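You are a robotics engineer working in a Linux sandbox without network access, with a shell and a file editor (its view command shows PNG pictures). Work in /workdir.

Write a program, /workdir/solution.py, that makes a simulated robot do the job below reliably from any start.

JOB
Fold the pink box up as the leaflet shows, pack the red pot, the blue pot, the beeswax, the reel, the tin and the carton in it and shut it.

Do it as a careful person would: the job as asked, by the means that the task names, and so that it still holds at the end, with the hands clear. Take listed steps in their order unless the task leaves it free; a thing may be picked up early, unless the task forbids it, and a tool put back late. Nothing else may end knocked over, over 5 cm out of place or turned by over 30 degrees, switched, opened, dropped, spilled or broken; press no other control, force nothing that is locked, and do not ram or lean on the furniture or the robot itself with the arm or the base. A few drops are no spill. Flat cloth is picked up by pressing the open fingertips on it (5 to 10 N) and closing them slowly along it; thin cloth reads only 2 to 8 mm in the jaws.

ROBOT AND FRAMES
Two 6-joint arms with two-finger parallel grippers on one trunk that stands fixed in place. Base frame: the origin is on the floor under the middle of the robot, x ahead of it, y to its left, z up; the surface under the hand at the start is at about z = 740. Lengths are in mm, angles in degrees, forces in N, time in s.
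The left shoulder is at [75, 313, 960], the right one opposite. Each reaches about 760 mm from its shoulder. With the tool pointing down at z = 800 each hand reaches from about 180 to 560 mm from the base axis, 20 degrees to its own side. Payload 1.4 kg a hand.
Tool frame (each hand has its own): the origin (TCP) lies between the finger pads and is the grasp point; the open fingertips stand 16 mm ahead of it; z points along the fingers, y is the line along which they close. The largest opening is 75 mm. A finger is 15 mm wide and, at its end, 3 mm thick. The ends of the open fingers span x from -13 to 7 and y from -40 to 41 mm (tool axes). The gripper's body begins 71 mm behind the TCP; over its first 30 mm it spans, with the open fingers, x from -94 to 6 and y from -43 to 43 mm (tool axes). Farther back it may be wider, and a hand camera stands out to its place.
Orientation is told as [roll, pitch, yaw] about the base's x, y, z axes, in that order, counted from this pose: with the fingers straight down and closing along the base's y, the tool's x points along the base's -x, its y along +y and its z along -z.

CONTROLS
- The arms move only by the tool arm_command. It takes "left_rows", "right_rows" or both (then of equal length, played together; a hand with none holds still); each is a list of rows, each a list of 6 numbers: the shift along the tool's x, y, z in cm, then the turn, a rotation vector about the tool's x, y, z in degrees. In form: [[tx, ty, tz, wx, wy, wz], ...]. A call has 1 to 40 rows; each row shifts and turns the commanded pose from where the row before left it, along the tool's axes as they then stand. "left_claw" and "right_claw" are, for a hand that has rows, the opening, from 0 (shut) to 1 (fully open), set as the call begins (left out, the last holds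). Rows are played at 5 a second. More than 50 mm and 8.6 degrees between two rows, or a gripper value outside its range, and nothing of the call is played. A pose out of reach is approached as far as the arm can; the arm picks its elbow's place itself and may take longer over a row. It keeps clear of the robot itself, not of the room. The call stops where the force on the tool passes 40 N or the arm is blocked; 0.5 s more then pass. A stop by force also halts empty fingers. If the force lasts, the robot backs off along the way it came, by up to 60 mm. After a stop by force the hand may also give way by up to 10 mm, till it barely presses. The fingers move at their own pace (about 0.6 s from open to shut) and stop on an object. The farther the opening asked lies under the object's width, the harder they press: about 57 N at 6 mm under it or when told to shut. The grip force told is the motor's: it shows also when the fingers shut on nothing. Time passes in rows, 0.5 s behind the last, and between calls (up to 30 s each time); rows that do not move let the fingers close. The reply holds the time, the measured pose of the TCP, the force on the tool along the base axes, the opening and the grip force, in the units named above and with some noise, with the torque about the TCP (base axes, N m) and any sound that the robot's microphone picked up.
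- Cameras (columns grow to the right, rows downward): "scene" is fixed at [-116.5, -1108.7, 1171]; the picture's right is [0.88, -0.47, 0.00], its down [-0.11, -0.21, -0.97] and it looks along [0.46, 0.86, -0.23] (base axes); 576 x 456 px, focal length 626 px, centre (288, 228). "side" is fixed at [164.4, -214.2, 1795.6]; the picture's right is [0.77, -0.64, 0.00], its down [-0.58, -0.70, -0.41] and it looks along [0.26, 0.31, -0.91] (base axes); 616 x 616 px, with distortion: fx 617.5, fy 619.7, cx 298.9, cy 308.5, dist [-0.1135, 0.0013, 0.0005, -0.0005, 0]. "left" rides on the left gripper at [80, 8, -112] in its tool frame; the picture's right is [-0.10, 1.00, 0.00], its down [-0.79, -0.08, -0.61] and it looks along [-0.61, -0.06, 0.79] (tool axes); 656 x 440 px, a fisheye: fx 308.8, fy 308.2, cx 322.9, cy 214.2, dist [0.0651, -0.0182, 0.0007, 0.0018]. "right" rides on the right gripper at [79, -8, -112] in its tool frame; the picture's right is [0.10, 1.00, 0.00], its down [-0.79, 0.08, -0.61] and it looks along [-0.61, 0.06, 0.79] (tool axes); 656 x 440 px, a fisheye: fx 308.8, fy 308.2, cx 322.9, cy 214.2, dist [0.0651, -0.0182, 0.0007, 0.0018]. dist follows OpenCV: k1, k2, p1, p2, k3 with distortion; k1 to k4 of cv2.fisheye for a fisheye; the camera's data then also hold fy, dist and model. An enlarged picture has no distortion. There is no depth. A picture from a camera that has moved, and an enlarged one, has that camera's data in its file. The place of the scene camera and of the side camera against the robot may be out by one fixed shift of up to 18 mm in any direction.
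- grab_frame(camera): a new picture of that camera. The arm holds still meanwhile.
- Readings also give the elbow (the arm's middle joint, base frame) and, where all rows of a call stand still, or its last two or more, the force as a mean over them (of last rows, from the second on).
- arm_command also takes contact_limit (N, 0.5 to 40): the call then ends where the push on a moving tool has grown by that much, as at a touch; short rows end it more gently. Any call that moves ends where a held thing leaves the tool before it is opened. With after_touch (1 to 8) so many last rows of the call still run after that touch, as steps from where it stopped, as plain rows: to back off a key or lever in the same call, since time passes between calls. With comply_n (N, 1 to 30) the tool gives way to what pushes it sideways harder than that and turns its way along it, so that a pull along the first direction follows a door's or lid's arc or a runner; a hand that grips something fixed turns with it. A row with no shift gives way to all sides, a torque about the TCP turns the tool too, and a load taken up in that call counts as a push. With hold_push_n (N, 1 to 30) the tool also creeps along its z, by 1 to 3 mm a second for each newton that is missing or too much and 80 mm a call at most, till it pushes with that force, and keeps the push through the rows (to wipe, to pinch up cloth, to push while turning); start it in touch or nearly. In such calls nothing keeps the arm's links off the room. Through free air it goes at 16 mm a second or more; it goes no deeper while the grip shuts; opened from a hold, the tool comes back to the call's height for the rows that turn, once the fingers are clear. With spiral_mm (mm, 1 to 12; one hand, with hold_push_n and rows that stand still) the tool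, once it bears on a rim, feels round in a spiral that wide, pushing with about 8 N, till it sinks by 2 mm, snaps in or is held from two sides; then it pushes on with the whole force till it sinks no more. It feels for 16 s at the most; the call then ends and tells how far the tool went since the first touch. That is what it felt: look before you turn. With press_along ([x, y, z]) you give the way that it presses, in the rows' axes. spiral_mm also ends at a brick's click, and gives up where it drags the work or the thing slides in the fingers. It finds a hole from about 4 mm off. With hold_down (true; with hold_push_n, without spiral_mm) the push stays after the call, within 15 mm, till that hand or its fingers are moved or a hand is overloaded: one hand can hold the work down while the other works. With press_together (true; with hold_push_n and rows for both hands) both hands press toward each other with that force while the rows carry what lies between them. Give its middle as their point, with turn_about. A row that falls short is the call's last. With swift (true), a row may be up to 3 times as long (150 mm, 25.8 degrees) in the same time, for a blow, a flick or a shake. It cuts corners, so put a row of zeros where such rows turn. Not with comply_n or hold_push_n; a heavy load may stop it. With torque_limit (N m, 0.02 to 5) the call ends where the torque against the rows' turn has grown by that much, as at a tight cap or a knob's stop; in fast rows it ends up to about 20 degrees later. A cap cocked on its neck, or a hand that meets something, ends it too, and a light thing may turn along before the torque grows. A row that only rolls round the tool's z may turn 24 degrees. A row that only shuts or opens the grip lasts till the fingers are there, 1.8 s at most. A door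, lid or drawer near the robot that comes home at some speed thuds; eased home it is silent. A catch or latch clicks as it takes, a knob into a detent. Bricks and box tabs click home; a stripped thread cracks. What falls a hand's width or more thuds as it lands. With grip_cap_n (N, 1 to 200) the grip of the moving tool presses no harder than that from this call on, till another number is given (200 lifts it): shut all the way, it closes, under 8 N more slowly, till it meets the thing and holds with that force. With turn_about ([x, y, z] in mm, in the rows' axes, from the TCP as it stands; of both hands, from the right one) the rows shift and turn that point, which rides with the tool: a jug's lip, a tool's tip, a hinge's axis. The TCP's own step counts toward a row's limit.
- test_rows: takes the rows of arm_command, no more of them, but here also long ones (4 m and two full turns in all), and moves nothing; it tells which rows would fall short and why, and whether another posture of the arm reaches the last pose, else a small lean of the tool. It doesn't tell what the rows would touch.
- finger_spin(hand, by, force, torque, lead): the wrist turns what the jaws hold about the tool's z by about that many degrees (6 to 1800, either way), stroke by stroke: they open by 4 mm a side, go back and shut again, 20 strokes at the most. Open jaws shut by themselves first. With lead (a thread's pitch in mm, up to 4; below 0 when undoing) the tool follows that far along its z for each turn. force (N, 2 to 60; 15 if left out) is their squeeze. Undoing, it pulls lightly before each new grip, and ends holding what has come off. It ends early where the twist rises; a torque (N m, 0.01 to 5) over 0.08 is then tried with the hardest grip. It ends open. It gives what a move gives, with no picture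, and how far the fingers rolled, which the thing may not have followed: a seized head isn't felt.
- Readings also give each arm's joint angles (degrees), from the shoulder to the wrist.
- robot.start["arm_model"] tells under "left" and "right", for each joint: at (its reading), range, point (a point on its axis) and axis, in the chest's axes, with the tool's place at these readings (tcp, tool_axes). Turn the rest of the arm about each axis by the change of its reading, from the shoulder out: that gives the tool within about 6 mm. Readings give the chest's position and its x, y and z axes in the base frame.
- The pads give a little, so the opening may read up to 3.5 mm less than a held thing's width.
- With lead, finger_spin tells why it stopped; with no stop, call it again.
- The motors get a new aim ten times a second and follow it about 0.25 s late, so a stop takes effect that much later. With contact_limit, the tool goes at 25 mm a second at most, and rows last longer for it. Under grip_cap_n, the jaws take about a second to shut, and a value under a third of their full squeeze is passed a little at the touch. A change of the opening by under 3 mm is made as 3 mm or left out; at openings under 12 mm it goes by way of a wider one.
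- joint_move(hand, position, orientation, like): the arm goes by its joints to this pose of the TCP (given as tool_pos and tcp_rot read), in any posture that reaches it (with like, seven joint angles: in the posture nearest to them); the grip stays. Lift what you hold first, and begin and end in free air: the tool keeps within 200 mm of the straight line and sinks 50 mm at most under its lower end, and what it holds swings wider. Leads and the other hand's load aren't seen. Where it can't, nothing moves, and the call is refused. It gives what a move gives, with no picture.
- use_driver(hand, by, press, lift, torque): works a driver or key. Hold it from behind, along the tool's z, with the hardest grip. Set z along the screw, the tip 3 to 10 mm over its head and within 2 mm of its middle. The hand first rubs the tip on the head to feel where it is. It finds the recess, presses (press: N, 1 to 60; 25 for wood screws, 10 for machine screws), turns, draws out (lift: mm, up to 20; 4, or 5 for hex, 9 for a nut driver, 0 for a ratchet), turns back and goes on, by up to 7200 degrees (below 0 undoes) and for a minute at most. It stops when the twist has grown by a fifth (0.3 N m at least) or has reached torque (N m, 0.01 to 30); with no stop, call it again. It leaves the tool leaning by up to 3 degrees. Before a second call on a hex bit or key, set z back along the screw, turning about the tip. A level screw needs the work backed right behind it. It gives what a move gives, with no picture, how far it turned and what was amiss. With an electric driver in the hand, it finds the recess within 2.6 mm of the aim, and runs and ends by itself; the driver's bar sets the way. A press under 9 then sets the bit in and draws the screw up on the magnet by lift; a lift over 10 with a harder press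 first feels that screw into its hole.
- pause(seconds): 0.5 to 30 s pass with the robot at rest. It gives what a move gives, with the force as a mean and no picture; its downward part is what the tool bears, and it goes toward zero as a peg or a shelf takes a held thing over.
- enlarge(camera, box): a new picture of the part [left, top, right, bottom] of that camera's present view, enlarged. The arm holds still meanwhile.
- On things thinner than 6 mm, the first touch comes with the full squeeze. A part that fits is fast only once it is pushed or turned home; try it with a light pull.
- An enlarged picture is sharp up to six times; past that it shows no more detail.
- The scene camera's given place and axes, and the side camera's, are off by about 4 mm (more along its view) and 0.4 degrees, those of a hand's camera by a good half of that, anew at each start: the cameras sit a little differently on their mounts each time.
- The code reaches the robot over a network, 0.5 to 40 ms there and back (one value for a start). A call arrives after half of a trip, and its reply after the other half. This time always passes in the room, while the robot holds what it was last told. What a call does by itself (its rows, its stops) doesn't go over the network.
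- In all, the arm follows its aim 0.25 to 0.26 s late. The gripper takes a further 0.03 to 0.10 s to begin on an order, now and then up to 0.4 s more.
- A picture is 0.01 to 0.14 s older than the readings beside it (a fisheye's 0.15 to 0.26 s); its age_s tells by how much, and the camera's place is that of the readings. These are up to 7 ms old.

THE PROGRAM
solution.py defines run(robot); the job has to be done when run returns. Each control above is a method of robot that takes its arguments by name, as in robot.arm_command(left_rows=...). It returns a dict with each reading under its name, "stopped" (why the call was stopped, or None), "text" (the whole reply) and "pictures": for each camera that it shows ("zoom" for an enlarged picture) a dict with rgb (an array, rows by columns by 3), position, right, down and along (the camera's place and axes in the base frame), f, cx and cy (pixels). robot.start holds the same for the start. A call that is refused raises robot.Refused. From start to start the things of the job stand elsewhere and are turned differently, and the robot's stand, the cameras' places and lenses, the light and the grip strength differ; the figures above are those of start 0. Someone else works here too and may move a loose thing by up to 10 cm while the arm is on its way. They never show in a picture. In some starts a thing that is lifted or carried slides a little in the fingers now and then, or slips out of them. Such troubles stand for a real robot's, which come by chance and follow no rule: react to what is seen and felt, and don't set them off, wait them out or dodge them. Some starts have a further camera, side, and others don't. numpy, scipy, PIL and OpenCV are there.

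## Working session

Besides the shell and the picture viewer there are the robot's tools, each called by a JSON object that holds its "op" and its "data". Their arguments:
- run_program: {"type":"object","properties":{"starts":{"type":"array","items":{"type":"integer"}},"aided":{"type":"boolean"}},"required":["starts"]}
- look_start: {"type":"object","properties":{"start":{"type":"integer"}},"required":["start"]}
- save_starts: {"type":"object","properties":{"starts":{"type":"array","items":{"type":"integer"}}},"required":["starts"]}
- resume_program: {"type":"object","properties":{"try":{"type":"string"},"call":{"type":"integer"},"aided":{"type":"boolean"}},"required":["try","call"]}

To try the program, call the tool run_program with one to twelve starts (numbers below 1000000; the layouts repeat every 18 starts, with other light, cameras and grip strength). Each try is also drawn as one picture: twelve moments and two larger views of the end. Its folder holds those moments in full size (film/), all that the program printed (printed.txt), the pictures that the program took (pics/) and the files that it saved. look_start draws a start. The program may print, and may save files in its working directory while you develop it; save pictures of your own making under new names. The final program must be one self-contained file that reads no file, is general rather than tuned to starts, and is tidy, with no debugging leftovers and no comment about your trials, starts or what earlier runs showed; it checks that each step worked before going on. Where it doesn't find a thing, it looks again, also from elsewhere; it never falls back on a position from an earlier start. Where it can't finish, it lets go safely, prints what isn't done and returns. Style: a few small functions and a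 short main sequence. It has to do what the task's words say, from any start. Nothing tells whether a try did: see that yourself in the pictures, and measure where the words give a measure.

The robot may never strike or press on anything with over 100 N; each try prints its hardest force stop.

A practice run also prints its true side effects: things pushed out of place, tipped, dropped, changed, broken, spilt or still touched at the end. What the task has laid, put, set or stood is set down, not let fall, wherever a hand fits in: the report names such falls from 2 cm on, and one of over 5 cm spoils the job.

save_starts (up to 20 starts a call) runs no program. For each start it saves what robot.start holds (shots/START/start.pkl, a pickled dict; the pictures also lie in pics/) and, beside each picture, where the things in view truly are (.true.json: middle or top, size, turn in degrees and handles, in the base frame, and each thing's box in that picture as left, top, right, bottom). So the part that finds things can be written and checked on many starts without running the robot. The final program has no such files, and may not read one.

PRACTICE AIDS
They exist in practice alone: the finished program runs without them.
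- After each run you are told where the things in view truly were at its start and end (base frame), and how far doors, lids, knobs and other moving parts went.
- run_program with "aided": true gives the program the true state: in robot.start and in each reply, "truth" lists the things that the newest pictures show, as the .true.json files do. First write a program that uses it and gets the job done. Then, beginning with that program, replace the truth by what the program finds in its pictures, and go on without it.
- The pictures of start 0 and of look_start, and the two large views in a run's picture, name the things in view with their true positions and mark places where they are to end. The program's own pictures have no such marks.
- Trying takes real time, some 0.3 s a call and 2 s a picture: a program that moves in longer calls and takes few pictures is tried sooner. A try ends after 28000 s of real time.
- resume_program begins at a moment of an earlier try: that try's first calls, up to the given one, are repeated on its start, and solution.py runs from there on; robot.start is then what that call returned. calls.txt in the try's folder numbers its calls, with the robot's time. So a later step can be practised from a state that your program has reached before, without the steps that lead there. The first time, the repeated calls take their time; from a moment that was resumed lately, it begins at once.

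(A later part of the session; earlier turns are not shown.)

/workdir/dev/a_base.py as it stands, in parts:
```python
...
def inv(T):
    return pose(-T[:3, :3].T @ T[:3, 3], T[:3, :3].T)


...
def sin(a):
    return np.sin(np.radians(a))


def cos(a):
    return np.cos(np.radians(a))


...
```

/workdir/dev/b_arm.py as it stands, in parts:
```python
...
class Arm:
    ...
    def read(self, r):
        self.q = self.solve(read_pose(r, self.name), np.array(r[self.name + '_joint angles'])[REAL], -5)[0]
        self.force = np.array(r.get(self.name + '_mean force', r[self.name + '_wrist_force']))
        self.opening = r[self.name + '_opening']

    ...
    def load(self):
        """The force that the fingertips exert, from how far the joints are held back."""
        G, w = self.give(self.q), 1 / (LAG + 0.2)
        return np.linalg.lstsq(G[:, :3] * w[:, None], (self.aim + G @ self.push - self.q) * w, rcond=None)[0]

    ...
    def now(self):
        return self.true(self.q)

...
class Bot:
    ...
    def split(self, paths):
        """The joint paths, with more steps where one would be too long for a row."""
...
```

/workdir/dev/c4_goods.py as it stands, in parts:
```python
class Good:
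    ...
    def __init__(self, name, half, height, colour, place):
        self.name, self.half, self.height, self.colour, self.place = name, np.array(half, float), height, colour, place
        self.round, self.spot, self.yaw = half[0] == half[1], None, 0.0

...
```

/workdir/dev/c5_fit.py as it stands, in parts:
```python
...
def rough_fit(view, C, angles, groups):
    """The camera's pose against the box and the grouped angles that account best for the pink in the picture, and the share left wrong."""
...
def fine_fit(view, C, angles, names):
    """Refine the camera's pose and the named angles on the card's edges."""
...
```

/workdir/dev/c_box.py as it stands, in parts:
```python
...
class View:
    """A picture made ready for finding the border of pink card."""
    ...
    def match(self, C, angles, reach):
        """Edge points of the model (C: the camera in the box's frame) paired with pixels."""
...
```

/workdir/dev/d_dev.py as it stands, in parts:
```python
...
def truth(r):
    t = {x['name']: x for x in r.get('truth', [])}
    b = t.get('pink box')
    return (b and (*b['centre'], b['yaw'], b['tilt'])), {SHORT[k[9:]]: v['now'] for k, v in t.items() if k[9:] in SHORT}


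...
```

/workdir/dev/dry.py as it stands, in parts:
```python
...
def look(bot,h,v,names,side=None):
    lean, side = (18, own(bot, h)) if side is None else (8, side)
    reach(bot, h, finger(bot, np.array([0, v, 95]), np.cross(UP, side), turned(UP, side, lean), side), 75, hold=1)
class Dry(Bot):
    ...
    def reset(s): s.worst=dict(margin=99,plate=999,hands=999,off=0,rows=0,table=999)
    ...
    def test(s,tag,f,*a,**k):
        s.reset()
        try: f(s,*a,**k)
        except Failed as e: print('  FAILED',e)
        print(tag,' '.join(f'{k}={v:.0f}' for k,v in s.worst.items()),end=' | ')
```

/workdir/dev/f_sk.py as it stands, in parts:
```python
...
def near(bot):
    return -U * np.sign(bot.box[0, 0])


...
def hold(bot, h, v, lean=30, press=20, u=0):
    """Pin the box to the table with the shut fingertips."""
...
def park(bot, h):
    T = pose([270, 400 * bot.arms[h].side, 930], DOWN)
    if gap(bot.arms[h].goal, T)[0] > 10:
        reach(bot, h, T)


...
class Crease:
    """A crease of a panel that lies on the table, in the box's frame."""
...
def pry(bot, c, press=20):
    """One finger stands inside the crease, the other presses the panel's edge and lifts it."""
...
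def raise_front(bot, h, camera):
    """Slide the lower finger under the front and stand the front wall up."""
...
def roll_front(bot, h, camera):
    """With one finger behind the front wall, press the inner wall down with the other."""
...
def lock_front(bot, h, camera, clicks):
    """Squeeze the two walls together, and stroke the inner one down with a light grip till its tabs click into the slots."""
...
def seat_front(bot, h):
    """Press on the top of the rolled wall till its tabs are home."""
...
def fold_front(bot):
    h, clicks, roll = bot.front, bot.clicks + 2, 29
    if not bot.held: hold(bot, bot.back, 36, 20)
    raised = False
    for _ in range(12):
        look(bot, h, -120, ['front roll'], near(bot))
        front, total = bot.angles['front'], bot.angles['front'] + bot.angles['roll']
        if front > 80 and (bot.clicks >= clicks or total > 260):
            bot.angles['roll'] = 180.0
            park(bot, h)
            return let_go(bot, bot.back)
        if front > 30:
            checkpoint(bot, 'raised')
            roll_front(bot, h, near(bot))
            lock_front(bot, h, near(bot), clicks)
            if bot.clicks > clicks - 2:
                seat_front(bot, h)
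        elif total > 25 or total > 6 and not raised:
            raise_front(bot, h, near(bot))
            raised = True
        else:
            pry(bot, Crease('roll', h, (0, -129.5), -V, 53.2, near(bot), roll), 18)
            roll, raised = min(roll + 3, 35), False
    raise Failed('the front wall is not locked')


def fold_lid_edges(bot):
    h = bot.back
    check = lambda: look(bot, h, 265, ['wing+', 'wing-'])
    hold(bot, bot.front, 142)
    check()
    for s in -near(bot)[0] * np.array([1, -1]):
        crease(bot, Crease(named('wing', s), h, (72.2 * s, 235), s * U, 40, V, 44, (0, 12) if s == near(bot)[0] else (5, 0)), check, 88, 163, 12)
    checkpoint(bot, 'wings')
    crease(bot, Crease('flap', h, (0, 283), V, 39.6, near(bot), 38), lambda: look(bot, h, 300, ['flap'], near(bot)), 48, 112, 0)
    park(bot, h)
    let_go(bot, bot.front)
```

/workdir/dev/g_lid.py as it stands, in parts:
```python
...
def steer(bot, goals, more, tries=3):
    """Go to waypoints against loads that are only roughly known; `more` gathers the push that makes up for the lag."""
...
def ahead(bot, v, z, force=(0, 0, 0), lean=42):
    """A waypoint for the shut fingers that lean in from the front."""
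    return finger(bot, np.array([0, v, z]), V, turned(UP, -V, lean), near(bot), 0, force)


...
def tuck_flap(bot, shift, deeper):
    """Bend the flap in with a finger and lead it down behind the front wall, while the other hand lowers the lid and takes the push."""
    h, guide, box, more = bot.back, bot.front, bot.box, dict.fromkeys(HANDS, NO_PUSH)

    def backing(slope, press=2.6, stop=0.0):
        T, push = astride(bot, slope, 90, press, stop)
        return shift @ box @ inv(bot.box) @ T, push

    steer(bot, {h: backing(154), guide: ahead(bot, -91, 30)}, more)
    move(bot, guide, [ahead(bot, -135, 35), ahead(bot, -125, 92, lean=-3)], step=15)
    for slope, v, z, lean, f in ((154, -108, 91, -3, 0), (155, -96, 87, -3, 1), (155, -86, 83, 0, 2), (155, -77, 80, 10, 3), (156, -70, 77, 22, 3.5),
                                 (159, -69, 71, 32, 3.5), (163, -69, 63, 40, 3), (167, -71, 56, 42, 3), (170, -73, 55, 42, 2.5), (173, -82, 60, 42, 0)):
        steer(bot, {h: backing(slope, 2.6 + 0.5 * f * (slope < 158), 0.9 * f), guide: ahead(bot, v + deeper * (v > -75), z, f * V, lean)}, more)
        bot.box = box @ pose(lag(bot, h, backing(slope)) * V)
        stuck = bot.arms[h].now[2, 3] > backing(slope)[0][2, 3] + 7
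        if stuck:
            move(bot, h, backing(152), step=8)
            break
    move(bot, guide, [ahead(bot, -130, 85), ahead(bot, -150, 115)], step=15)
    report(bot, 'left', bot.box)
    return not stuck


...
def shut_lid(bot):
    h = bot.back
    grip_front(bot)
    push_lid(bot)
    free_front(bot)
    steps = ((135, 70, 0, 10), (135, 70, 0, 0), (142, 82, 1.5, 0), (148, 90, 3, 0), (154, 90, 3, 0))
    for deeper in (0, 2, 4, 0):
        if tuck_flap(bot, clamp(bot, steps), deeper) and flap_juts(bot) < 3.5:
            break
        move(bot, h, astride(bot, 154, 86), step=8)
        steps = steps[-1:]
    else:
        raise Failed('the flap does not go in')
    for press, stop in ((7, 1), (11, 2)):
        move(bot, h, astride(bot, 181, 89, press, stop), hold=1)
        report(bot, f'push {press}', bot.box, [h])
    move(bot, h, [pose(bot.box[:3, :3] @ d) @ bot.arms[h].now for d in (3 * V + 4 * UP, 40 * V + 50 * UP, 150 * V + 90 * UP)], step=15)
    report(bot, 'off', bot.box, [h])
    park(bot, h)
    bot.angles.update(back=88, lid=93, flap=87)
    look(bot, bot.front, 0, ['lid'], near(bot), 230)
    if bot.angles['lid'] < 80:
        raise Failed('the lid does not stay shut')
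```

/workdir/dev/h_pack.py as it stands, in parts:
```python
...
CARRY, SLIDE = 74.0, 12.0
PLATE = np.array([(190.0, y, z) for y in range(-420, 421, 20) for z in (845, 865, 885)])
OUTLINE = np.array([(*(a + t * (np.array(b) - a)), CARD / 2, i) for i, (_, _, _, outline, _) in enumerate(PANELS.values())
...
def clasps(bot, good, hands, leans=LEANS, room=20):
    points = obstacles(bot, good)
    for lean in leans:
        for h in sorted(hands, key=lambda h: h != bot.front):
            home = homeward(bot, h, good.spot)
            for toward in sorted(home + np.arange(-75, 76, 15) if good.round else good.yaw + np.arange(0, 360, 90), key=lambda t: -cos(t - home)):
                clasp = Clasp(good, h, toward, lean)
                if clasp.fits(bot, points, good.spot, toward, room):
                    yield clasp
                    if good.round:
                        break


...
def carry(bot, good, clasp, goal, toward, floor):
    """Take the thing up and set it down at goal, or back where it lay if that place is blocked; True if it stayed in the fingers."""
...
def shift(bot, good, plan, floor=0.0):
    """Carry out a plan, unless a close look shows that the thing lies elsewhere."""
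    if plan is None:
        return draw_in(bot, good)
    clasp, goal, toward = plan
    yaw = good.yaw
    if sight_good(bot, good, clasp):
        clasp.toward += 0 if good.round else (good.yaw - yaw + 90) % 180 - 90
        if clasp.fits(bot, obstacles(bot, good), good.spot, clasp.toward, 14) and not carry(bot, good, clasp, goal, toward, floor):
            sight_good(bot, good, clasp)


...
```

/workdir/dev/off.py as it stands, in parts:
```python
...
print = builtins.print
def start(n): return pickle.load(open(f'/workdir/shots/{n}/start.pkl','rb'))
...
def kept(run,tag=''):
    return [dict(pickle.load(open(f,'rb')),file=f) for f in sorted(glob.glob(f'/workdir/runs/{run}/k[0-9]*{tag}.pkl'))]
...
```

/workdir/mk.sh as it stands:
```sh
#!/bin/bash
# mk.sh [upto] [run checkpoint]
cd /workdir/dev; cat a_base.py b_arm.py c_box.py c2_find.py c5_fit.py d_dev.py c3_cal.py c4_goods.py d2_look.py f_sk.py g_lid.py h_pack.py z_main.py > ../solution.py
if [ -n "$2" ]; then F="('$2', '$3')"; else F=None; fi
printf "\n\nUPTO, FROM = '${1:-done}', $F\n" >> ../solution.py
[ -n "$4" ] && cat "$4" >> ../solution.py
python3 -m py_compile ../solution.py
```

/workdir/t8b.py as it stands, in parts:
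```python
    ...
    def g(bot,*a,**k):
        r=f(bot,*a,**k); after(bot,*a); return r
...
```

View /workdir/pics/m1.png

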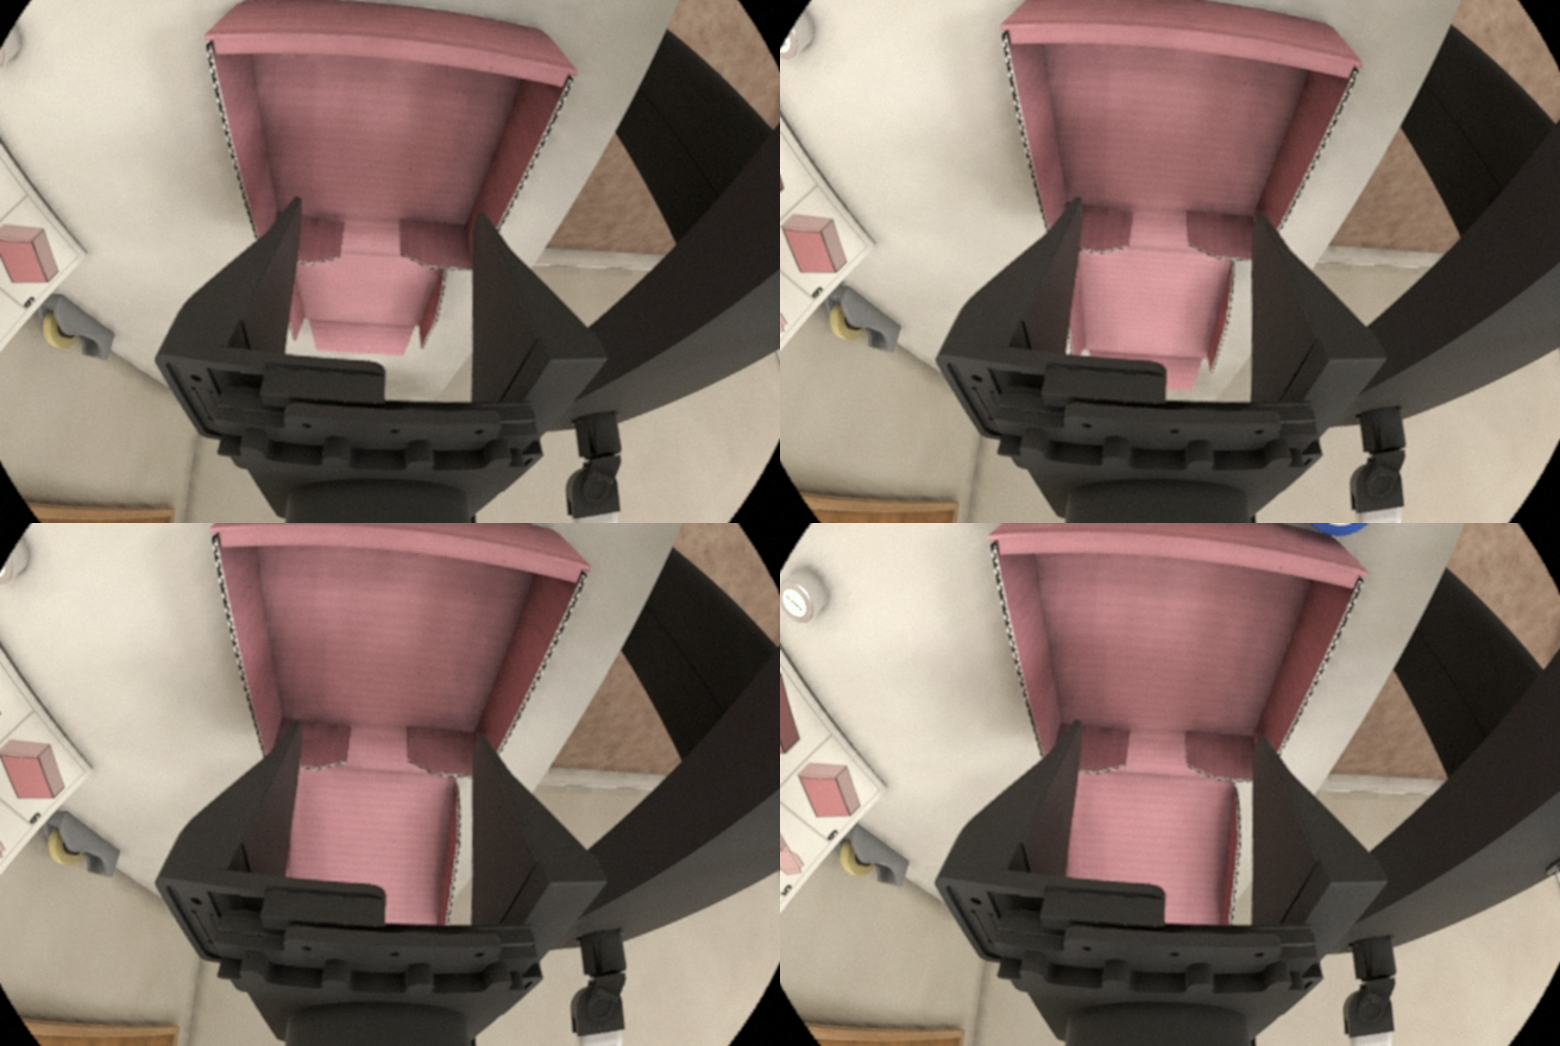

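```bash
cd /workdir; cat > t9.py <<'E'
exec(open('/workdir/dev/off.py').read())
for run in ('090_start46','090_start45','090_start42'):
  print(run)
  for k in kept(run):
    if k['tag']=='look' and k['angles']['front']>80:
        a=truth(k)[1] if k['truth'] else {}
        s=k['file'][-13:-9]+' '+' '.join(f'{n}={a[n]:.1f}' for n in ('bear+','bear-','side+','side-','back','lid','wing+','wing-') if n in a)
        if k['names']==[] or 'back' in k['names']:
            v=View(k['pic']); C,ang,w=rough_fit(v,inv(k['box'])@k['C'],k['angles'],[g.split() for g in k['groups']]); C,ang=fine_fit(v,C,ang,k['names']+['bear+','bear-','side+','side-'])
            s+='   fit '+' '.join(f'{n}={ang[n]:.1f}' for n in ('bear+','bear-','side+','side-','back','lid'))
        print(s)
E
python3 t9.py 2>&1 | head -70; grep -n "bear\|back=" runs/090_start46/log.txt | tail -n 12 | cut -c1-200
```

```text
090_start46
k052 bear+=81.1 bear-=91.9 side-=89.3 back=-0.1 lid=0.1 wing+=0.1 wing-=0.3
k053 bear+=81.1 bear-=91.9 side-=89.3 back=-0.1 lid=0.1 wing+=7.5 wing-=0.3
k054 bear+=81.1 bear-=91.8 side+=89.2 back=-0.1 lid=0.1 wing+=24.0 wing-=0.3
k055 bear+=81.1 bear-=91.8 side-=89.3 back=-0.1 lid=0.1 wing+=95.5 wing-=0.3
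k056 bear+=81.1 bear-=91.8 side+=89.2 back=-0.1 lid=0.1 wing+=95.4 wing-=10.4
k057 bear+=81.1 bear-=91.8 side+=89.2 back=-0.1 lid=0.1 wing+=95.4 wing-=92.2
k058 bear+=81.1 bear-=91.7 side+=89.2 back=-0.1 lid=0.1 wing+=84.5 wing-=92.2
k059 bear+=81.1 bear-=91.7 side+=89.2 back=-0.1 lid=0.1 wing+=82.9 wing-=92.2
k060 bear+=81.1 bear-=91.7 side+=89.2 back=-0.1 lid=0.1 wing+=82.9 wing-=92.2
k062 bear-=91.7 side+=89.2 side-=89.2   fit bear+=85.2 bear-=94.3 side+=88.7 side-=89.5 back=0.0 lid=0.0
k064 bear-=91.7 side+=89.2 side-=89.2   fit bear+=85.1 bear-=94.4 side+=88.5 side-=88.9 back=0.0 lid=0.0
k066 bear-=91.7 side+=89.2 side-=89.2   fit bear+=85.1 bear-=94.1 side+=88.6 side-=89.2 back=0.0 lid=0.0
k068 bear-=91.7 side+=89.2 side-=89.2   fit bear+=84.3 bear-=94.3 side+=88.5 side-=89.2 back=0.0 lid=0.0
k069 bear-=91.6 side+=89.2 side-=89.3   fit bear+=86.0 bear-=93.8 side+=88.5 side-=89.2 back=0.5 lid=20.8
k070 bear-=91.6 side+=89.2 side-=89.2   fit bear+=88.7 bear-=93.5 side+=87.9 side-=89.8 back=0.7 lid=48.5
k071 bear-=91.5 side+=89.2 side-=89.2   fit bear+=89.4 bear-=93.6 side+=88.0 side-=89.7 back=3.6 lid=48.4
k072 bear-=91.5 side+=89.2 side-=89.2   fit bear+=87.7 bear-=94.0 side+=89.3 side-=88.4 back=3.2 lid=51.6
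k073 bear-=91.4 side+=89.2 side-=89.2   fit bear+=89.7 bear-=93.4 side+=87.9 side-=89.7 back=2.5 lid=51.7
090_start45
k052 bear+=87.6 bear-=91.5 side-=89.9 back=-0.1 lid=0.1 wing+=0.4 wing-=0.3
k053 bear+=87.6 bear-=91.5 side-=89.9 back=-0.1 lid=0.1 wing+=5.0 wing-=0.3
k054 bear+=87.6 bear-=91.5 side-=89.9 back=-0.1 lid=0.1 wing+=20.9 wing-=0.3
k055 bear+=87.6 bear-=91.5 side-=89.8 back=-0.1 lid=0.1 wing+=57.7 wing-=0.3
k056 bear+=87.6 bear-=91.4 side-=89.8 back=-0.1 lid=0.1 wing+=98.0 wing-=0.3
k057 bear+=87.6 bear-=91.4 side+=89.2 back=-0.1 lid=0.1 wing+=98.0 wing-=10.0
k058 bear+=87.6 bear-=91.4 side+=89.2 back=-0.1 lid=0.1 wing+=98.0 wing-=28.4
k059 bear+=87.5 bear-=91.4 side+=89.2 back=-0.1 lid=0.1 wing+=97.9 wing-=93.0
k060 bear+=87.5 bear-=91.4 side+=89.2 back=-0.1 lid=0.1 wing+=98.0 wing-=93.0
k061 bear+=87.5 bear-=91.3 side+=89.2 back=-0.1 lid=0.1 wing+=98.0 wing-=93.0
k063 bear-=91.3 side+=89.2 side-=89.7   fit bear+=91.1 bear-=94.5 side+=89.1 side-=90.1 back=0.0 lid=0.0
k065 bear-=91.3 side+=89.2 side-=89.7   fit bear+=91.0 bear-=94.1 side+=88.9 side-=90.2 back=0.0 lid=0.0
k066 bear-=91.3 side+=89.3 side-=89.7   fit bear+=89.8 bear-=93.5 side+=88.6 side-=89.7 back=13.7 lid=2.7
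k067 bear-=91.2 side+=89.3 side-=89.7   fit bear+=92.5 bear-=92.5 side+=88.1 side-=89.8 back=34.4 lid=6.0
k069 bear-=91.2 side+=89.3 side-=89.7   fit bear+=92.5 bear-=93.0 side+=88.2 side-=89.9 back=33.0 lid=7.4
k071 bear-=91.2 side+=89.3 side-=89.7   fit bear+=93.2 bear-=93.8 side+=88.6 side-=89.9 back=34.1 lid=5.7
k073 bear-=91.2 side+=89.3 side-=89.7   fit bear+=93.8 bear-=94.4 side+=88.8 side-=90.1 back=31.8 lid=7.0
k075 bear-=91.2 side+=89.3 side-=89.7   fit bear+=92.7 bear-=93.1 side+=88.4 side-=89.9 back=33.1 lid=4.7
k077 bear-=91.2 side+=89.3 side-=89.7   fit bear+=92.9 bear-=93.4 side+=88.3 side-=89.6 back=33.3 lid=5.1
k079 bear-=91.2 side+=89.3 side-=89.7   fit bear+=91.6 bear-=92.6 side+=88.1 side-=89.8 back=34.1 lid=4.0
k081 bear-=91.2 side+=89.3 side-=89.7   fit bear+=91.9 bear-=92.9 side+=88.4 side-=89.9 back=34.1 lid=4.1
k085 bear-=89.2 side-=89.6 back=52.6 lid=57.6 wing+=95.5 wing-=90.9
k086 bear-=89.2 side-=89.6 back=52.6 lid=57.6 wing+=95.5 wing-=90.9
090_start42
k050 bear+=88.2 bear-=91.3 side-=89.4 back=-0.1 lid=0.1 wing+=0.3 wing-=0.2
k051 bear+=88.2 bear-=91.3 side-=89.3 back=-0.1 lid=0.1 wing+=7.7 wing-=0.2
k052 bear+=88.2 bear-=91.3 side-=89.3 back=-0.1 lid=0.1 wing+=24.0 wing-=0.2
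k053 bear+=88.2 bear-=91.3 side-=89.3 back=-0.1 lid=0.1 wing+=95.0 wing-=0.2
k054 bear+=88.1 bear-=91.2 side+=89.2 back=-0.1 lid=0.1 wing+=95.0 wing-=10.0
k055 bear+=88.1 bear-=91.2 side+=89.2 back=-0.1 lid=0.1 wing+=95.0 wing-=28.9
k056 bear+=88.1 bear-=91.2 side+=89.2 back=-0.1 lid=0.1 wing+=95.0 wing-=93.1
k057 bear+=88.1 bear-=91.2 side+=89.2 back=-0.1 lid=0.1 wing+=95.0 wing-=93.1
k058 bear+=88.1 bear-=91.2 side+=89.2 back=-0.1 lid=0.1 wing+=95.0 wing-=93.1
k060 bear-=91.2 side+=89.2 side-=89.2   fit bear+=91.3 bear-=93.9 side+=88.9 side-=89.1 back=0.0 lid=0.0
k062 bear-=91.2 side+=89.2 side-=89.2   fit bear+=91.0 bear-=94.1 side+=88.9 side-=89.2 back=0.0 lid=0.0
k063 bear-=91.1 side+=89.3 side-=89.3   fit bear+=90.0 bear-=92.7 side+=88.4 side-=89.0 back=12.3 lid=5.0
k064 bear+=90.0 side+=89.2 side-=89.2   fit bear+=92.2 bear-=92.3 side+=87.9 side-=89.3 back=32.7 lid=7.6
k066 bear-=91.1 side+=89.2 side-=89.2   fit bear+=88.7 bear-=93.8 side+=88.5 side-=89.7 back=31.3 lid=9.1
k068 bear-=91.1 side+=89.2 side-=89.2   fit bear+=79.6 bear-=93.7 side+=88.4 side-=89.3 back=34.2 lid=4.6
k070 bear-=91.1 side+=89.2 side-=89.2   fit bear+=79.7 bear-=94.1 side+=88.7 side-=89.6 back=33.0 lid=6.1
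k072 bear-=91.1 side+=89.2 side-=89.2   fit bear+=79.0 bear-=94.5 side+=88.5 side-=89.3 back=34.7 lid=4.5
k074 bear-=91.1 side+=89.2 side-=89.2   fit bear+=92.5 bear-=94.0 side+=88.4 side-=89.6 back=34.2 lid=4.7
k076 bear-=91.0 side+=89.2 side-=89.2   fit bear+=80.1 bear-=94.7 side+=88.8 side-=89.8 back=33.6 lid=5.0
k078 bear-=89.8 side-=89.6 lid=94.7 wing-=92.8
137:pinched bear- 28 28 145 l (-55,119,29) d(1,4,-3) e(-2,0,4) F(-1,-1,-2) o2 | [388, -46, 742, 2] bear-=27.0
138:   look 46 t=503 wrong=0.014 (387,-47,2) (388,-46,741,2,0) side+=86.7/87 side-=89.0/85 bear+=92.3/92 bear-=72.8/73
139:led l (-76,51,30) d(-2,-0,-1) e(-5,4,-3) F(2,-2,-0) o56 | [388, -46, 741, 2] bear-=140.0 side-=88.2
140:squeezed l (-73,51,31) d(0,-1,0) e(-6,3,6) F(1,-1,-1) o7 | [388, -46, 742, 2] bear-=172.1 side-=90.2
141:   look 47 t=516 wrong=0.015 (389,-44,2) (388,-46,741,2,0) side+=86.4/87 side-=85.9/86 bear+=92.1/92 bear-=92.7/92
142:CHECKPOINT bears 287 t=528
143:hold l (-3,41,0) d(-3,5,-3) e(1,5,-1) F(1,-2,-22) o0 | [388, -46, 741, 2] bear+=84.0 bear-=92.0 side+=86.9 side-=86.0
263:   look 69 t=1028 wrong=0.025 (382,-42,-3) (383,-43,741,-2,0) back=5.6/-0 lid=15.4/14
266:   look 70 t=1064 wrong=0.020 (382,-52,-3) (383,-53,741,-2,0) back=5.2/-0 lid=44.7/83
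269:   look 71 t=1100 wrong=0.020 (384,-62,-3) (385,-63,741,-2,0) back=3.7/-0 lid=49.0/84
272:   look 72 t=1135 wrong=0.021 (384,-71,-3) (386,-72,741,-3,0) back=7.0/-0 lid=46.5/84
275:   look 73 t=1171 wrong=0.021 (385,-80,-3) (386,-82,741,-2,0) back=5.0/-0 lid=50.2/84
```

```bash
cd /workdir; for d in runs/089_* runs/090_*; do python3 - $d <<'E'
import sys,glob,pickle
for f in sorted(glob.glob(sys.argv[1]+'/k*_look.pkl')):
    k=pickle.load(open(f,'rb'))
    if k['names']==['flap']:
        t={x['name']:x.get('now') for x in k['truth']}; print(sys.argv[1][-7:],[t.get(f'pink box {s} back ear') for s in ('left','right')],end='; '); break
E
done; echo; cat > t10.py <<'E'
exec(open('/workdir/dev/dry.py').read())
for box in ((385,-40,0),(375,-35,-8),(395,-45,6),(385,40,180)):
  for v,lean,u in ((36,20,0),(26,20,0),(28,16,0)):
    b=Dry(7,box); b.angles.update({k:90 for k in ('side+','side-','fear+','fear-','bear+','bear-')}); park(b,'left'); park(b,'right')
    def f(b):
        h=b.front; hold(b,b.back,v,lean,u=u); b.reset(); look(b,h,-120,[],near(b)); pry(b,Crease('roll', h, (0, -129.5), -V, 53.2, near(b), 32),18); raise_front(b,h,near(b)); b.angles.update(front=40,roll=15); look(b,h,-120,[],near(b)); roll_front(b,h,near(b)); lock_front(b,h,near(b),0); seat_front(b,h)
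        b.angles.update(front=70,roll=110); roll_front(b,h,near(b))
    b.test(f'{box} {v} {lean}',f); print()
E
python3 t10.py
```

```text
start18 [91.5, 83.9]; start20 [92.0, 88.5]; start21 [91.5, 86.2]; start22 [91.3, 87.0]; start25 [91.0, 83.8]; start26 [91.4, 88.9]; start29 [91.1, 85.1]; start30 [89.7, 87.9]; start31 [91.4, 91.2]; start32 [91.3, 88.6]; start33 [91.2, 86.9]; start35 [91.5, 85.0]; start36 [92.9, 88.0]; start37 [91.7, 83.6]; start38 [91.5, 89.5]; start39 [91.3, 87.1]; start41 [91.8, 90.7]; start42 [91.2, 88.1]; start45 [91.4, 87.5]; start46 [91.7, 81.1]; start49 [91.4, 83.7]; start52 [89.2, 91.9]; start67 [91.1, 84.3]; 
(385, -40, 0) 36 20 margin=26 plate=98 hands=13 off=62 rows=296 table=-4 | 
(385, -40, 0) 26 20 margin=26 plate=98 hands=6 off=62 rows=296 table=-4 | 
(385, -40, 0) 28 16 margin=26 plate=98 hands=7 off=62 rows=296 table=-4 | 
(375, -35, -8) 36 20 margin=26 plate=57 hands=14 off=56 rows=297 table=-4 | 
(375, -35, -8) 26 20 margin=26 plate=57 hands=6 off=56 rows=297 table=-4 | 
(375, -35, -8) 28 16 margin=26 plate=57 hands=7 off=56 rows=297 table=-4 | 
(395, -45, 6) 36 20 margin=26 plate=117 hands=13 off=67 rows=296 table=-4 | 
(395, -45, 6) 26 20 margin=26 plate=117 hands=6 off=67 rows=296 table=-4 | 
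(395, -45, 6) 28 16 margin=26 plate=117 hands=7 off=67 rows=296 table=-4 | 
(385, 40, 180) 36 20 margin=26 plate=98 hands=13 off=62 rows=296 table=-4 | 
(385, 40, 180) 26 20 margin=26 plate=98 hands=6 off=62 rows=296 table=-4 | 
(385, 40, 180) 28 16 margin=26 plate=98 hands=7 off=62 rows=296 table=-4 | 
```

```bash
cd /workdir; for d in runs/089_* runs/090_*; do python3 - $d <<'E'
import sys,glob,pickle
out=[]
for f in sorted(glob.glob(sys.argv[1]+'/k*_look.pkl')):
    k=pickle.load(open(f,'rb'))
    t={x['name']:x.get('now') for x in k['truth']}
    if k['names']==['wing+','wing-']: out=[[t.get(f'pink box {s} lid wing') for s in ('left','right')]]
    if k['names']==['flap']: out.append([t.get(f'pink box {s} lid wing') for s in ('left','right')])
if out: print(sys.argv[1][-2:],out[0],out[-1],end='; ')
E
done; echo; sed -i 's/for v,lean,u in ((36,20,0),(26,20,0),(28,16,0)):/for v,lean,u in ((36,20,-15*np.cos(np.radians(box[2]))),(33,20,-15*np.cos(np.radians(box[2])))):/' t10.py; python3 t10.py
```

```text
18 [96.1, 94.7] [96.0, 92.3]; 20 [92.0, 94.9] [92.0, 93.2]; 21 [93.5, 98.0] [93.4, 97.1]; 22 [92.6, 95.5] [92.5, 93.5]; 25 [93.0, 95.3] [92.9, 95.4]; 26 [92.7, 93.5] [92.6, 93.1]; 29 [93.4, 94.4] [93.3, 93.1]; 30 [93.1, 96.9] [93.1, 97.0]; 31 [92.9, 95.1] [92.9, 95.1]; 32 [92.5, 95.2] [92.5, 95.1]; 33 [95.7, 94.2] [95.7, 92.6]; 35 [95.5, 95.2] [95.5, 95.2]; 36 [93.6, 94.9] [93.6, 95.0]; 37 [96.4, 95.0] [96.3, 93.4]; 38 [96.5, 94.8] [96.5, 92.7]; 39 [96.3, 95.2] [96.2, 93.9]; 41 [96.3, 95.2] [96.3, 95.2]; 42 [93.1, 95.0] [93.1, 95.0]; 45 [93.0, 97.9] [93.0, 98.0]; 46 [92.2, 95.4] [92.2, 82.9]; 49 [96.3, 95.4] [96.3, 95.4]; 52 [97.2, 92.5] [97.2, 92.4]; 67 [93.2, 97.1] [93.1, 95.1]; 
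(385, -40, 0) 36 20 margin=26 plate=98 hands=16 off=62 rows=296 table=-4 | 
(385, -40, 0) 33 20 margin=26 plate=98 hands=14 off=62 rows=296 table=-4 | 
(375, -35, -8) 36 20 margin=26 plate=57 hands=16 off=56 rows=297 table=-4 | 
(375, -35, -8) 33 20 margin=26 plate=57 hands=14 off=56 rows=297 table=-4 | 
(395, -45, 6) 36 20 margin=26 plate=117 hands=16 off=67 rows=296 table=-4 | 
(395, -45, 6) 33 20 margin=26 plate=117 hands=14 off=67 rows=296 table=-4 | 
(385, 40, 180) 36 20 margin=26 plate=98 hands=16 off=62 rows=296 table=-4 | 
(385, 40, 180) 33 20 margin=26 plate=98 hands=14 off=62 rows=296 table=-4 | 
```

```bash
cd /workdir; cat > tk.py <<'E'
import sys,re,glob,numpy as np
lo,hi=map(int,sys.argv[1].split('-'))
for run in sys.argv[2:]:
  for d in sorted(glob.glob(f'/workdir/runs/{run}*'),key=lambda d:int(re.search(r'start(\d+)',d)[1])):
    T=open(d+'/log.txt').read()
    if 'clamp' not in T: continue
    L=T.split('CHECKPOINT packed')[-1].splitlines()
    A={'back':90,'lid':0,'flap':55}; row=[]; k=0
    for l in L:
        for n,v in re.findall(r' (back|lid|flap)=(-?[\d.]+)',l):
            if '|' in l: A[n]=float(v)
        if l.startswith('clamp'): k=0
        if l.startswith('  steer'):
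            k+=1
            m=re.findall(r' ([lr]) \((.*?)\) d\((.*?)\) e\(.*?\) F\((.*?)\) o(\d+)',l); m.sort(key=lambda x:int(x[4])); g,b=m
            s=A['back']+A['lid']; tipz=48+153.5*np.sin(np.radians(s))+39.6*np.sin(np.radians(s+A['flap']))
            p=g[1].split(',')
            if lo<=k<=hi: row.append(f"{s:.0f}/f{A['flap']:.0f}/{p[1]},{p[2]}/m{float(p[2])-tipz:.0f}/F{b[3].split(',')[2]}".ljust(26))
        if l.startswith('left') and row: print(d.split('/')[-1][:3],d.split('start')[1].ljust(3),''.join(row),'flap',A['flap']); row=[]
E
python3 tk.py 2-6 089 090
```

```text
089 20  157/f55/-108,93/m6/F-0    157/f61/-95,87/m4/F0      157/f82/-85,79/m5/F-0     152/f94/-76,83/m-0/F-3    152/f106/-68,78/m-3/F-3    flap 59.4
089 20  156/f59/-109,94/m6/F-1    156/f63/-96,85/m-1/F-1    156/f78/-87,79/m-0/F-2    151/f96/-77,85/m-1/F-5    154/f109/-67,77/m1/F-4     flap 85.4
089 21  155/f55/-108,90/m-2/F-2   155/f58/-96,86/m-5/F-3    155/f76/-88,79/m-2/F-5    155/f100/-71,86/m12/F-3   160/f100/-69,76/m16/F-0    flap 90.5
089 22  154/f55/-109,93/m-4/F-2   154/f62/-97,84/m-9/F-2    154/f77/-87,78/m-8/F-4    158/f91/-71,88/m20/F-0    164/f91/-70,73/m20/F1      flap 91.4
089 25  156/f55/-108,89/m-0/F-1   156/f62/-95,88/m3/F-0     156/f78/-87,81/m4/F1      153/f101/-75,81/m0/F-1    153/f108/-69,78/m-2/F-3    flap 24.3
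089 25  156/f42/-107,87/m-10/F0   156/f50/-99,88/m-4/F-1    151/f84/-85,79/m-12/F-4   154/f101/-70,87/m10/F-3   158/f101/-69,78/m13/F-1    flap 89.9
089 26  156/f55/-108,94/m3/F-1    156/f61/-96,86/m-2/F-2    156/f76/-87,79/m-1/F-3    152/f100/-74,82/m-1/F-4   154/f104/-68,77/m1/F-4     flap 60.3
089 26  155/f60/-109,93/m2/F-2    155/f63/-95,87/m-2/F-0    155/f81/-83,83/m2/F-1     155/f92/-75,80/m3/F-1     155/f106/-67,77/m3/F-1     flap 89.6
089 30  155/f55/-108,91/m-2/F-3   155/f59/-97,85/m-6/F-4    154/f84/-86,80/m-1/F-4    157/f98/-72,84/m13/F-2    159/f96/-68,78/m13/F-0     flap 88.8
089 32  158/f55/-108,88/m6/F0     158/f63/-94,87/m9/F0      158/f79/-85,83/m12/F1     158/f92/-75,82/m15/F1     157/f103/-69,78/m10/F1     flap 90.9
089 33  155/f55/-107,93/m0/F-2    155/f60/-96,86/m-4/F-2    154/f79/-86,80/m-2/F-1    151/f98/-76,83/m-2/F-4    151/f105/-68,77/m-6/F-4    flap 4.3
089 33  155/f26/-108,91/m-21/F0   155/f35/-103,86/m-20/F-3  151/f99/-78,77/m-9/F-6    155/f105/-69,88/m13/F-3   160/f92/-68,76/m12/F-0     flap 91.3
089 35  155/f55/-108,93/m1/F-1    155/f62/-96,85/m-3/F-2    155/f77/-87,79/m-2/F-3    149/f103/-74,86/m-4/F-4   152/f103/-69,77/m-4/F-4    flap 59.6
089 35  156/f60/-108,93/m6/F0     156/f62/-96,86/m-0/F-2    156/f78/-87,79/m1/F-2     156/f95/-72,88/m15/F-1    161/f95/-68,75/m15/F0      flap 90.3
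090 36  155/f55/-105,91/m-1/F-1   155/f61/-96,88/m-1/F-2    155/f79/-86,82/m2/F-2     155/f97/-76,78/m4/F-4     155/f104/-69,76/m3/F-4     flap 59.7
090 36  157/f60/-106,91/m5/F0     157/f63/-95,87/m3/F-1     157/f84/-84,80/m5/F-2     153/f92/-77,82/m1/F-3     153/f107/-67,76/m-2/F-4    flap 62.9
090 36  158/f63/-108,91/m10/F-1   158/f65/-95,87/m7/F0      158/f82/-84,80/m7/F1      158/f88/-75,87/m16/F2     162/f106/-67,76/m21/F0     flap 89.0
090 38  155/f55/-107,92/m-0/F-2   155/f60/-94,86/m-4/F-1    155/f75/-84,81/m-1/F-2    155/f85/-76,82/m4/F-0     160/f99/-70,76/m15/F-0     flap 87.0
090 39  154/f55/-108,91/m-6/F-2   154/f60/-95,87/m-7/F-2    154/f78/-86,80/m-4/F-2    157/f95/-72,84/m14/F0     160/f95/-69,76/m13/F1      flap 90.2
090 41  154/f55/-109,92/m-3/F-2   154/f60/-97,86/m-5/F-3    154/f76/-88,80/m-4/F-3    150/f106/-72,84/m-1/F-5   154/f106/-68,79/m2/F-5     flap 1.4
090 41  155/f22/-109,92/m-24/F1   153/f36/-103,87/m-25/F-2  148/f78/-88,79/m-22/F-7   148/f118/-67,85/m-4/F-7   151/f113/-66,79/m-4/F-5    flap 85.2
090 42  155/f55/-106,87/m-7/F-3   157/f59/-94,88/m4/F0      157/f77/-83,83/m8/F0      157/f88/-77,82/m10/F0     157/f101/-70,79/m10/F1     flap 90.8
090 45  154/f55/-108,95/m0/F-1    154/f61/-95,86/m-5/F-2    154/f77/-87,80/m-4/F-3    151/f98/-75,81/m-4/F-4    151/f103/-68,77/m-7/F-5    flap -15.0
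090 45  154/f8/-108,93/m-33/F-1   158/f10/-105,88/m-27/F-3  179/f-13/-89,83/m22/F-2   171/f-87/-75,82/m-30/F-0  173/f-76/-68,76/m-31/F-0   flap -38.1
090 45  176/f-87/-109,83/m-14/F1  170/f-83/-95,88/m-25/F1   172/f-83/-84,81/m-27/F2   170/f-70/-79,85/m-28/F-0  176/f-66/-72,72/m-25/F-0   flap -28.2
090 49  158/f55/-108,94/m10/F1    158/f62/-95,86/m5/F-0     158/f80/-86,81/m9/F-1     151/f100/-76,82/m-3/F-3   151/f107/-68,77/m-7/F-4    flap 59.6
090 49  156/f60/-108,94/m7/F0     156/f62/-93,87/m2/F0      156/f78/-85,80/m2/F2      156/f87/-75,86/m11/F2     161/f101/-68,75/m16/F2     flap 88.2
090 52  155/f55/-107,95/m3/F-2    155/f62/-95,86/m-2/F-0    155/f79/-86,80/m0/F-2     155/f95/-73,85/m10/F-1    160/f99/-71,76/m15/F-1     flap 90.1
090 67  154/f55/-107,86/m-10/F-3  154/f55/-97,89/m-7/F-3    154/f81/-86,81/m-2/F-4    159/f98/-72,84/m19/F-2    161/f95/-69,77/m16/F1      flap 89.1
```

```bash
cd /workdir; python3 - <<'E'
def sub(f,*pairs):
    s=open('dev/'+f).read()
    for a,b in pairs:
        assert s.count(a)==1,(f,a,s.count(a))
        s=s.replace(a,b)
    open('dev/'+f,'w').write(s)
sub('g_lid.py',
("""    for slope, v, z, lean, f in ((154, -108, 91, -3, 0), (155, -96, 87, -3, 1), (155, -86, 83, 0, 2), (155, -77, 80, 10, 3), (156, -70, 77, 22, 3.5),
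                                 (159, -69, 71, 32, 3.5), (163, -69, 63, 40, 3), (167, -71, 56, 42, 3), (170, -73, 55, 42, 2.5), (173, -82, 60, 42, 0)):
        steer(bot, {h: backing(slope, 2.6 + 0.5 * f * (slope < 158), 0.9 * f), guide: ahead(bot, v + deeper * (v > -75), z, f * V, lean)}, more)
""","""    easy = bot.arms[h].force[2]
    for slope, v, z, lean, f in ((154, -106, 97, -3, 0), (155, -94, 94, -3, 1), (155, -85, 91, 0, 2), (155, -77, 87, 10, 3), (156, -70, 81, 22, 3.5),
                                 (159, -69, 74, 32, 3.5), (163, -69, 66, 40, 3), (167, -71, 58, 42, 3), (170, -73, 55, 42, 2.5), (173, -82, 60, 42, 0)):
        tip = ahead(bot, v + deeper * (v > -75), z + 1.5 * deeper, f * V, lean)
        steer(bot, {h: backing(slope, 2.6 + 0.3 * f * (slope < 158), 0.9 * f), guide: tip}, more)
"""),
("stuck = bot.arms[h].now[2, 3] > backing(slope)[0][2, 3] + 7","stuck = bot.arms[h].now[2, 3] > backing(slope)[0][2, 3] + 7 or bot.arms[h].force[2] > easy + 6"),
("ahead(bot, -125, 92, lean=-3)","ahead(bot, -125, 97, lean=-3)"),
("for deeper in (0, 2, 4, 0):","for deeper in (0, 2, 4, -1, 3):"),
("bot.angles['lid'] < 80","bot.angles['lid'] < 72"))
sub('f_sk.py',
("hold(bot, bot.back, 36, 20)","hold(bot, bot.back, 34, 20, u=16 * near(bot)[0])"),
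("Crease('flap', h, (0, 283), V","Crease('flap', h, (14 * near(bot)[0], 283), V"))
sub('h_pack.py',
("PLATE = np.array([(190.0, y, z) for y in range(-420, 421, 20) for z in (845, 865, 885)])",
 "PLATE = np.array(list(product((100.0, 130, 160, 190), range(-420, 421, 20), (845, 865, 885))))"),
("key=lambda t: -cos(t - home)):","key=lambda t: -cos(t - home - good.veer)):"),
("""not carry(bot, good, clasp, goal, toward, floor):
""","""not carry(bot, good, clasp, goal, toward, floor):
            good.veer = -50 if good.veer > 0 else 50
"""))
sub('c4_goods.py',("self.round, self.spot, self.yaw = half[0] == half[1], None, 0.0","self.round, self.spot, self.yaw, self.veer = half[0] == half[1], None, 0.0, 0"))
E
./mk.sh done; time python3 t4.py 11 1 10 12 14 17 8 9
```

```text
11: foot 686 home 385 cal margin=5 plate=52 hands=52 off=0 rows=80 table=51 | red :l25(566,-4) blue:r25(518,-220) bees:r25(518,-304) tin:r25(590,-196) cart:r25(458,-376) clear margin=15 plate=24 hands=103 off=0 rows=196 table=3 | drag margin=26 plate=73 hands=40 off=32 rows=54 table=3 | red :r25(386,-172) gather margin=24 plate=64 hands=73 off=0 rows=56 table=3 | pack margin=20 plate=47 hands=297 off=0 rows=314 table=3 | 10s
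1: foot 686 home 385 cal margin=5 plate=52 hands=52 off=0 rows=87 table=51 | tin:r25(518,-220) clear margin=24 plate=99 hands=102 off=0 rows=38 table=3 | drag margin=25 plate=72 hands=39 off=38 rows=46 table=3 | red :l32(386,-172) blue:r39(458,-268) reel:l25(506,-64) cart:r25(506,-148) gather margin=24 plate=95 hands=83 off=0 rows=285 table=3 | pack margin=9 plate=47 hands=295 off=0 rows=258 table=3 | 10s
10: foot 686 home 385 cal margin=5 plate=52 hands=52 off=0 rows=86 table=51 | red :l25(566,20) clear margin=24 plate=99 hands=102 off=0 rows=38 table=3 | drag margin=25 plate=44 hands=51 off=36 rows=55 table=3 | red :l25(386,-172) blue:r32(458,-184) reel:l39(518,-136) tin:r32(470,-256) gather margin=24 plate=99 hands=94 off=0 rows=276 table=3 | pack margin=42 plate=47 hands=295 off=0 rows=281 table=3 | 12s
12: foot 686 home 385 cal margin=5 plate=52 hands=52 off=0 rows=80 table=51 | red :l25(590,44) blue:r25(518,-220) bees:r25(566,-160) reel:r25(590,-232) tin:r25(566,-76) clear margin=22 plate=94 hands=103 off=0 rows=166 table=3 | drag margin=26 plate=41 hands=53 off=41 rows=51 table=2 | red :l25(386,-172) gather margin=22 plate=99 hands=100 off=0 rows=87 table=3 | pack margin=21 plate=47 hands=297 off=0 rows=302 table=3 | 12s
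14: foot 686 home 385 cal margin=5 plate=52 hands=52 off=0 rows=87 table=51 | red :r25(566,-172) blue:r25(566,-88) bees:r25(578,-244) reel:r25(518,-340) cart:r25(590,-316) clear margin=24 plate=99 hands=102 off=0 rows=160 table=3 | drag margin=26 plate=22 hands=43 off=34 rows=59 table=3 | tin:l25(386,-172) gather margin=24 plate=99 hands=81 off=0 rows=83 table=3 | pack margin=41 plate=47 hands=297 off=0 rows=277 table=3 | 11s
17: foot 686 home 385 cal margin=5 plate=52 hands=53 off=0 rows=90 table=51 | red :r25(566,-172) blue:r25(566,-88) bees:r25(626,-220) reel:r25(566,-4) clear margin=24 plate=95 hands=102 off=0 rows=120 table=3 | drag margin=24 plate=53 hands=46 off=36 rows=79 table=3 | reel:r25(386,-172) gather margin=24 plate=64 hands=87 off=0 rows=56 table=3 | pack margin=13 plate=47 hands=297 off=0 rows=269 table=3 | 10s
8: foot 636 home 385 cal margin=5 plate=52 hands=53 off=0 rows=92 table=51 | blue:r25(518,-268) bees:r25(566,-184) reel:r25(566,-64) clear margin=24 plate=97 hands=102 off=0 rows=91 table=3 | drag margin=26 plate=46 hands=81 off=78 rows=70 table=1 | red :l25(386,-172) tin:l25(506,-16) gather margin=24 plate=99 hands=114 off=0 rows=179 table=3 | pack margin=32 plate=47 hands=297 off=0 rows=273 table=3 | 9s
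9: foot 586 home 385 cal margin=5 plate=52 hands=52 off=0 rows=86 table=51 | red :l25(518,284) clear margin=24 plate=99 hands=103 off=0 rows=39 table=3 | drag margin=26 plate=70 hands=45 off=34 rows=50 table=3 | red :l25(386,-172) blue:l25(506,-64) reel:r25(458,-184) gather margin=24 plate=99 hands=99 off=0 rows=229 table=3 | pack margin=30 plate=47 hands=297 off=0 rows=259 table=3 | 8s
real	1m21.959s
user	1m14.158s
sys	0m7.895s
```

```bash
cd /workdir; cat > t11.py <<'E'
import re,glob,sys,numpy as np
for run in sys.argv[1:]:
  for d in sorted(glob.glob(f'/workdir/runs/{run}*'),key=lambda d:int(re.search(r'start(\d+)',d)[1])):
    try: L=open(d+'/log.txt').read().splitlines()
    except: continue
    out=[];ph='0';last=None
    for l in L:
        if l.startswith('CHECKPOINT'): ph=l.split()[1]
        m=re.match(r'   (red pot|blue pot|beeswax|reel|tin|carton) ([\d.]+) \[(.*?)\] \S+ was \[(.*?)\]',l)
        if m:
            a,b=(np.array(x.split(),float) for x in m.group(3,4))
            if np.linalg.norm(a-b)>14: out.append(f'{ph}:{m[1]}({m[2]}) {np.linalg.norm(a-b):.0f}')
        m=re.search(r'\| \[(-?\d+), (-?\d+), (\d+), (-?\d+)\]',l)
        if m:
            p=np.array(m.groups(),float)
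            if last is not None and np.linalg.norm(p[:2]-last[:2])>22 and not l.startswith('drag'): out.append(f'{ph}:BOX {np.linalg.norm(p[:2]-last[:2]):.0f} at {l[:12]}')
            last=p
        if 'left the tool' in l and ph in ('found','cleared','edges','open'): out.append(f'{ph}:LEFT')
        if l.startswith('down False'): out.append(f'{ph}:lost')
    if out: print(d.split('/')[-1],'; '.join(out[:9]))
E
python3 t11.py 086 087 089 090
```

```text
087_start3 edges:lost; edges:blue pot(0.00) 184; edges:blue pot(0.34) 73; edges:blue pot(0.44) 73
087_start4 edges:lost
087_start5 edges:lost; edges:reel(0.94) 81
087_start7 edges:blue pot(0.74) 27; edges:blue pot(0.33) 57; edges:blue pot(0.72) 40; edges:blue pot(0.79) 15; edges:blue pot(0.54) 38; edges:blue pot(0.20) 78; edges:blue pot(0.32) 70; edges:blue pot(0.74) 45; edges:blue pot(0.50) 45
087_start9 found:lost; found:reel(0.01) 87; found:reel(0.64) 85
087_start13 edges:lost; edges:red pot(0.80) 26; edges:lost; edges:blue pot(0.46) 42; edges:blue pot(0.00) 184; edges:blue pot(0.68) 23; edges:blue pot(0.73) 18; edges:tin(0.67) 39; edges:tin(0.52) 55
087_start15 edges:lost; edges:beeswax(0.85) 61; edges:lost; edges:reel(0.56) 18; edges:reel(0.11) 40
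089_start18 found:tin(0.36) 55; found:tin(0.31) 54; found:tin(0.37) 54
089_start20 edges:reel(0.00) 100; edges:reel(0.55) 90
089_start21 open:lost; open:tin(0.76) 98
089_start30 open:red pot(0.91) 55
089_start31 edges:BOX 50 at down True l ; edges:lost; edges:carton(0.66) 37; edges:tin(0.52) 26; edges:tin(0.51) 25; edges:tin(0.36) 86; edges:tin(0.50) 26; edges:tin(0.54) 25; edges:tin(0.25) 31
089_start32 found:lost; found:blue pot(0.85) 66
089_start33 edges:lost; edges:reel(0.78) 33; edges:reel(0.80) 34; edges:lost; edges:reel(0.28) 49; edges:lost; edges:reel(0.00) 184; open:lost; open:carton(0.73) 76
089_start35 found:lost; found:blue pot(0.83) 51
090_start37 open:lost; open:lost; open:lost; open:lost; open:lost; open:lost; open:lost; open:lost
090_start45 packed:BOX 26 at clamp l (-4,; packed:BOX 36 at   steer 2 l ; packed:BOX 74 at left l (-1,-; packed:BOX 37 at push 7 l (-2
090_start47 found:lost; found:lost; found:lost; found:lost; found:lost; found:lost; found:lost; found:lost; found:lost
090_start67 edges:lost; edges:carton(0.67) 57; open:LEFT; open:lost
```

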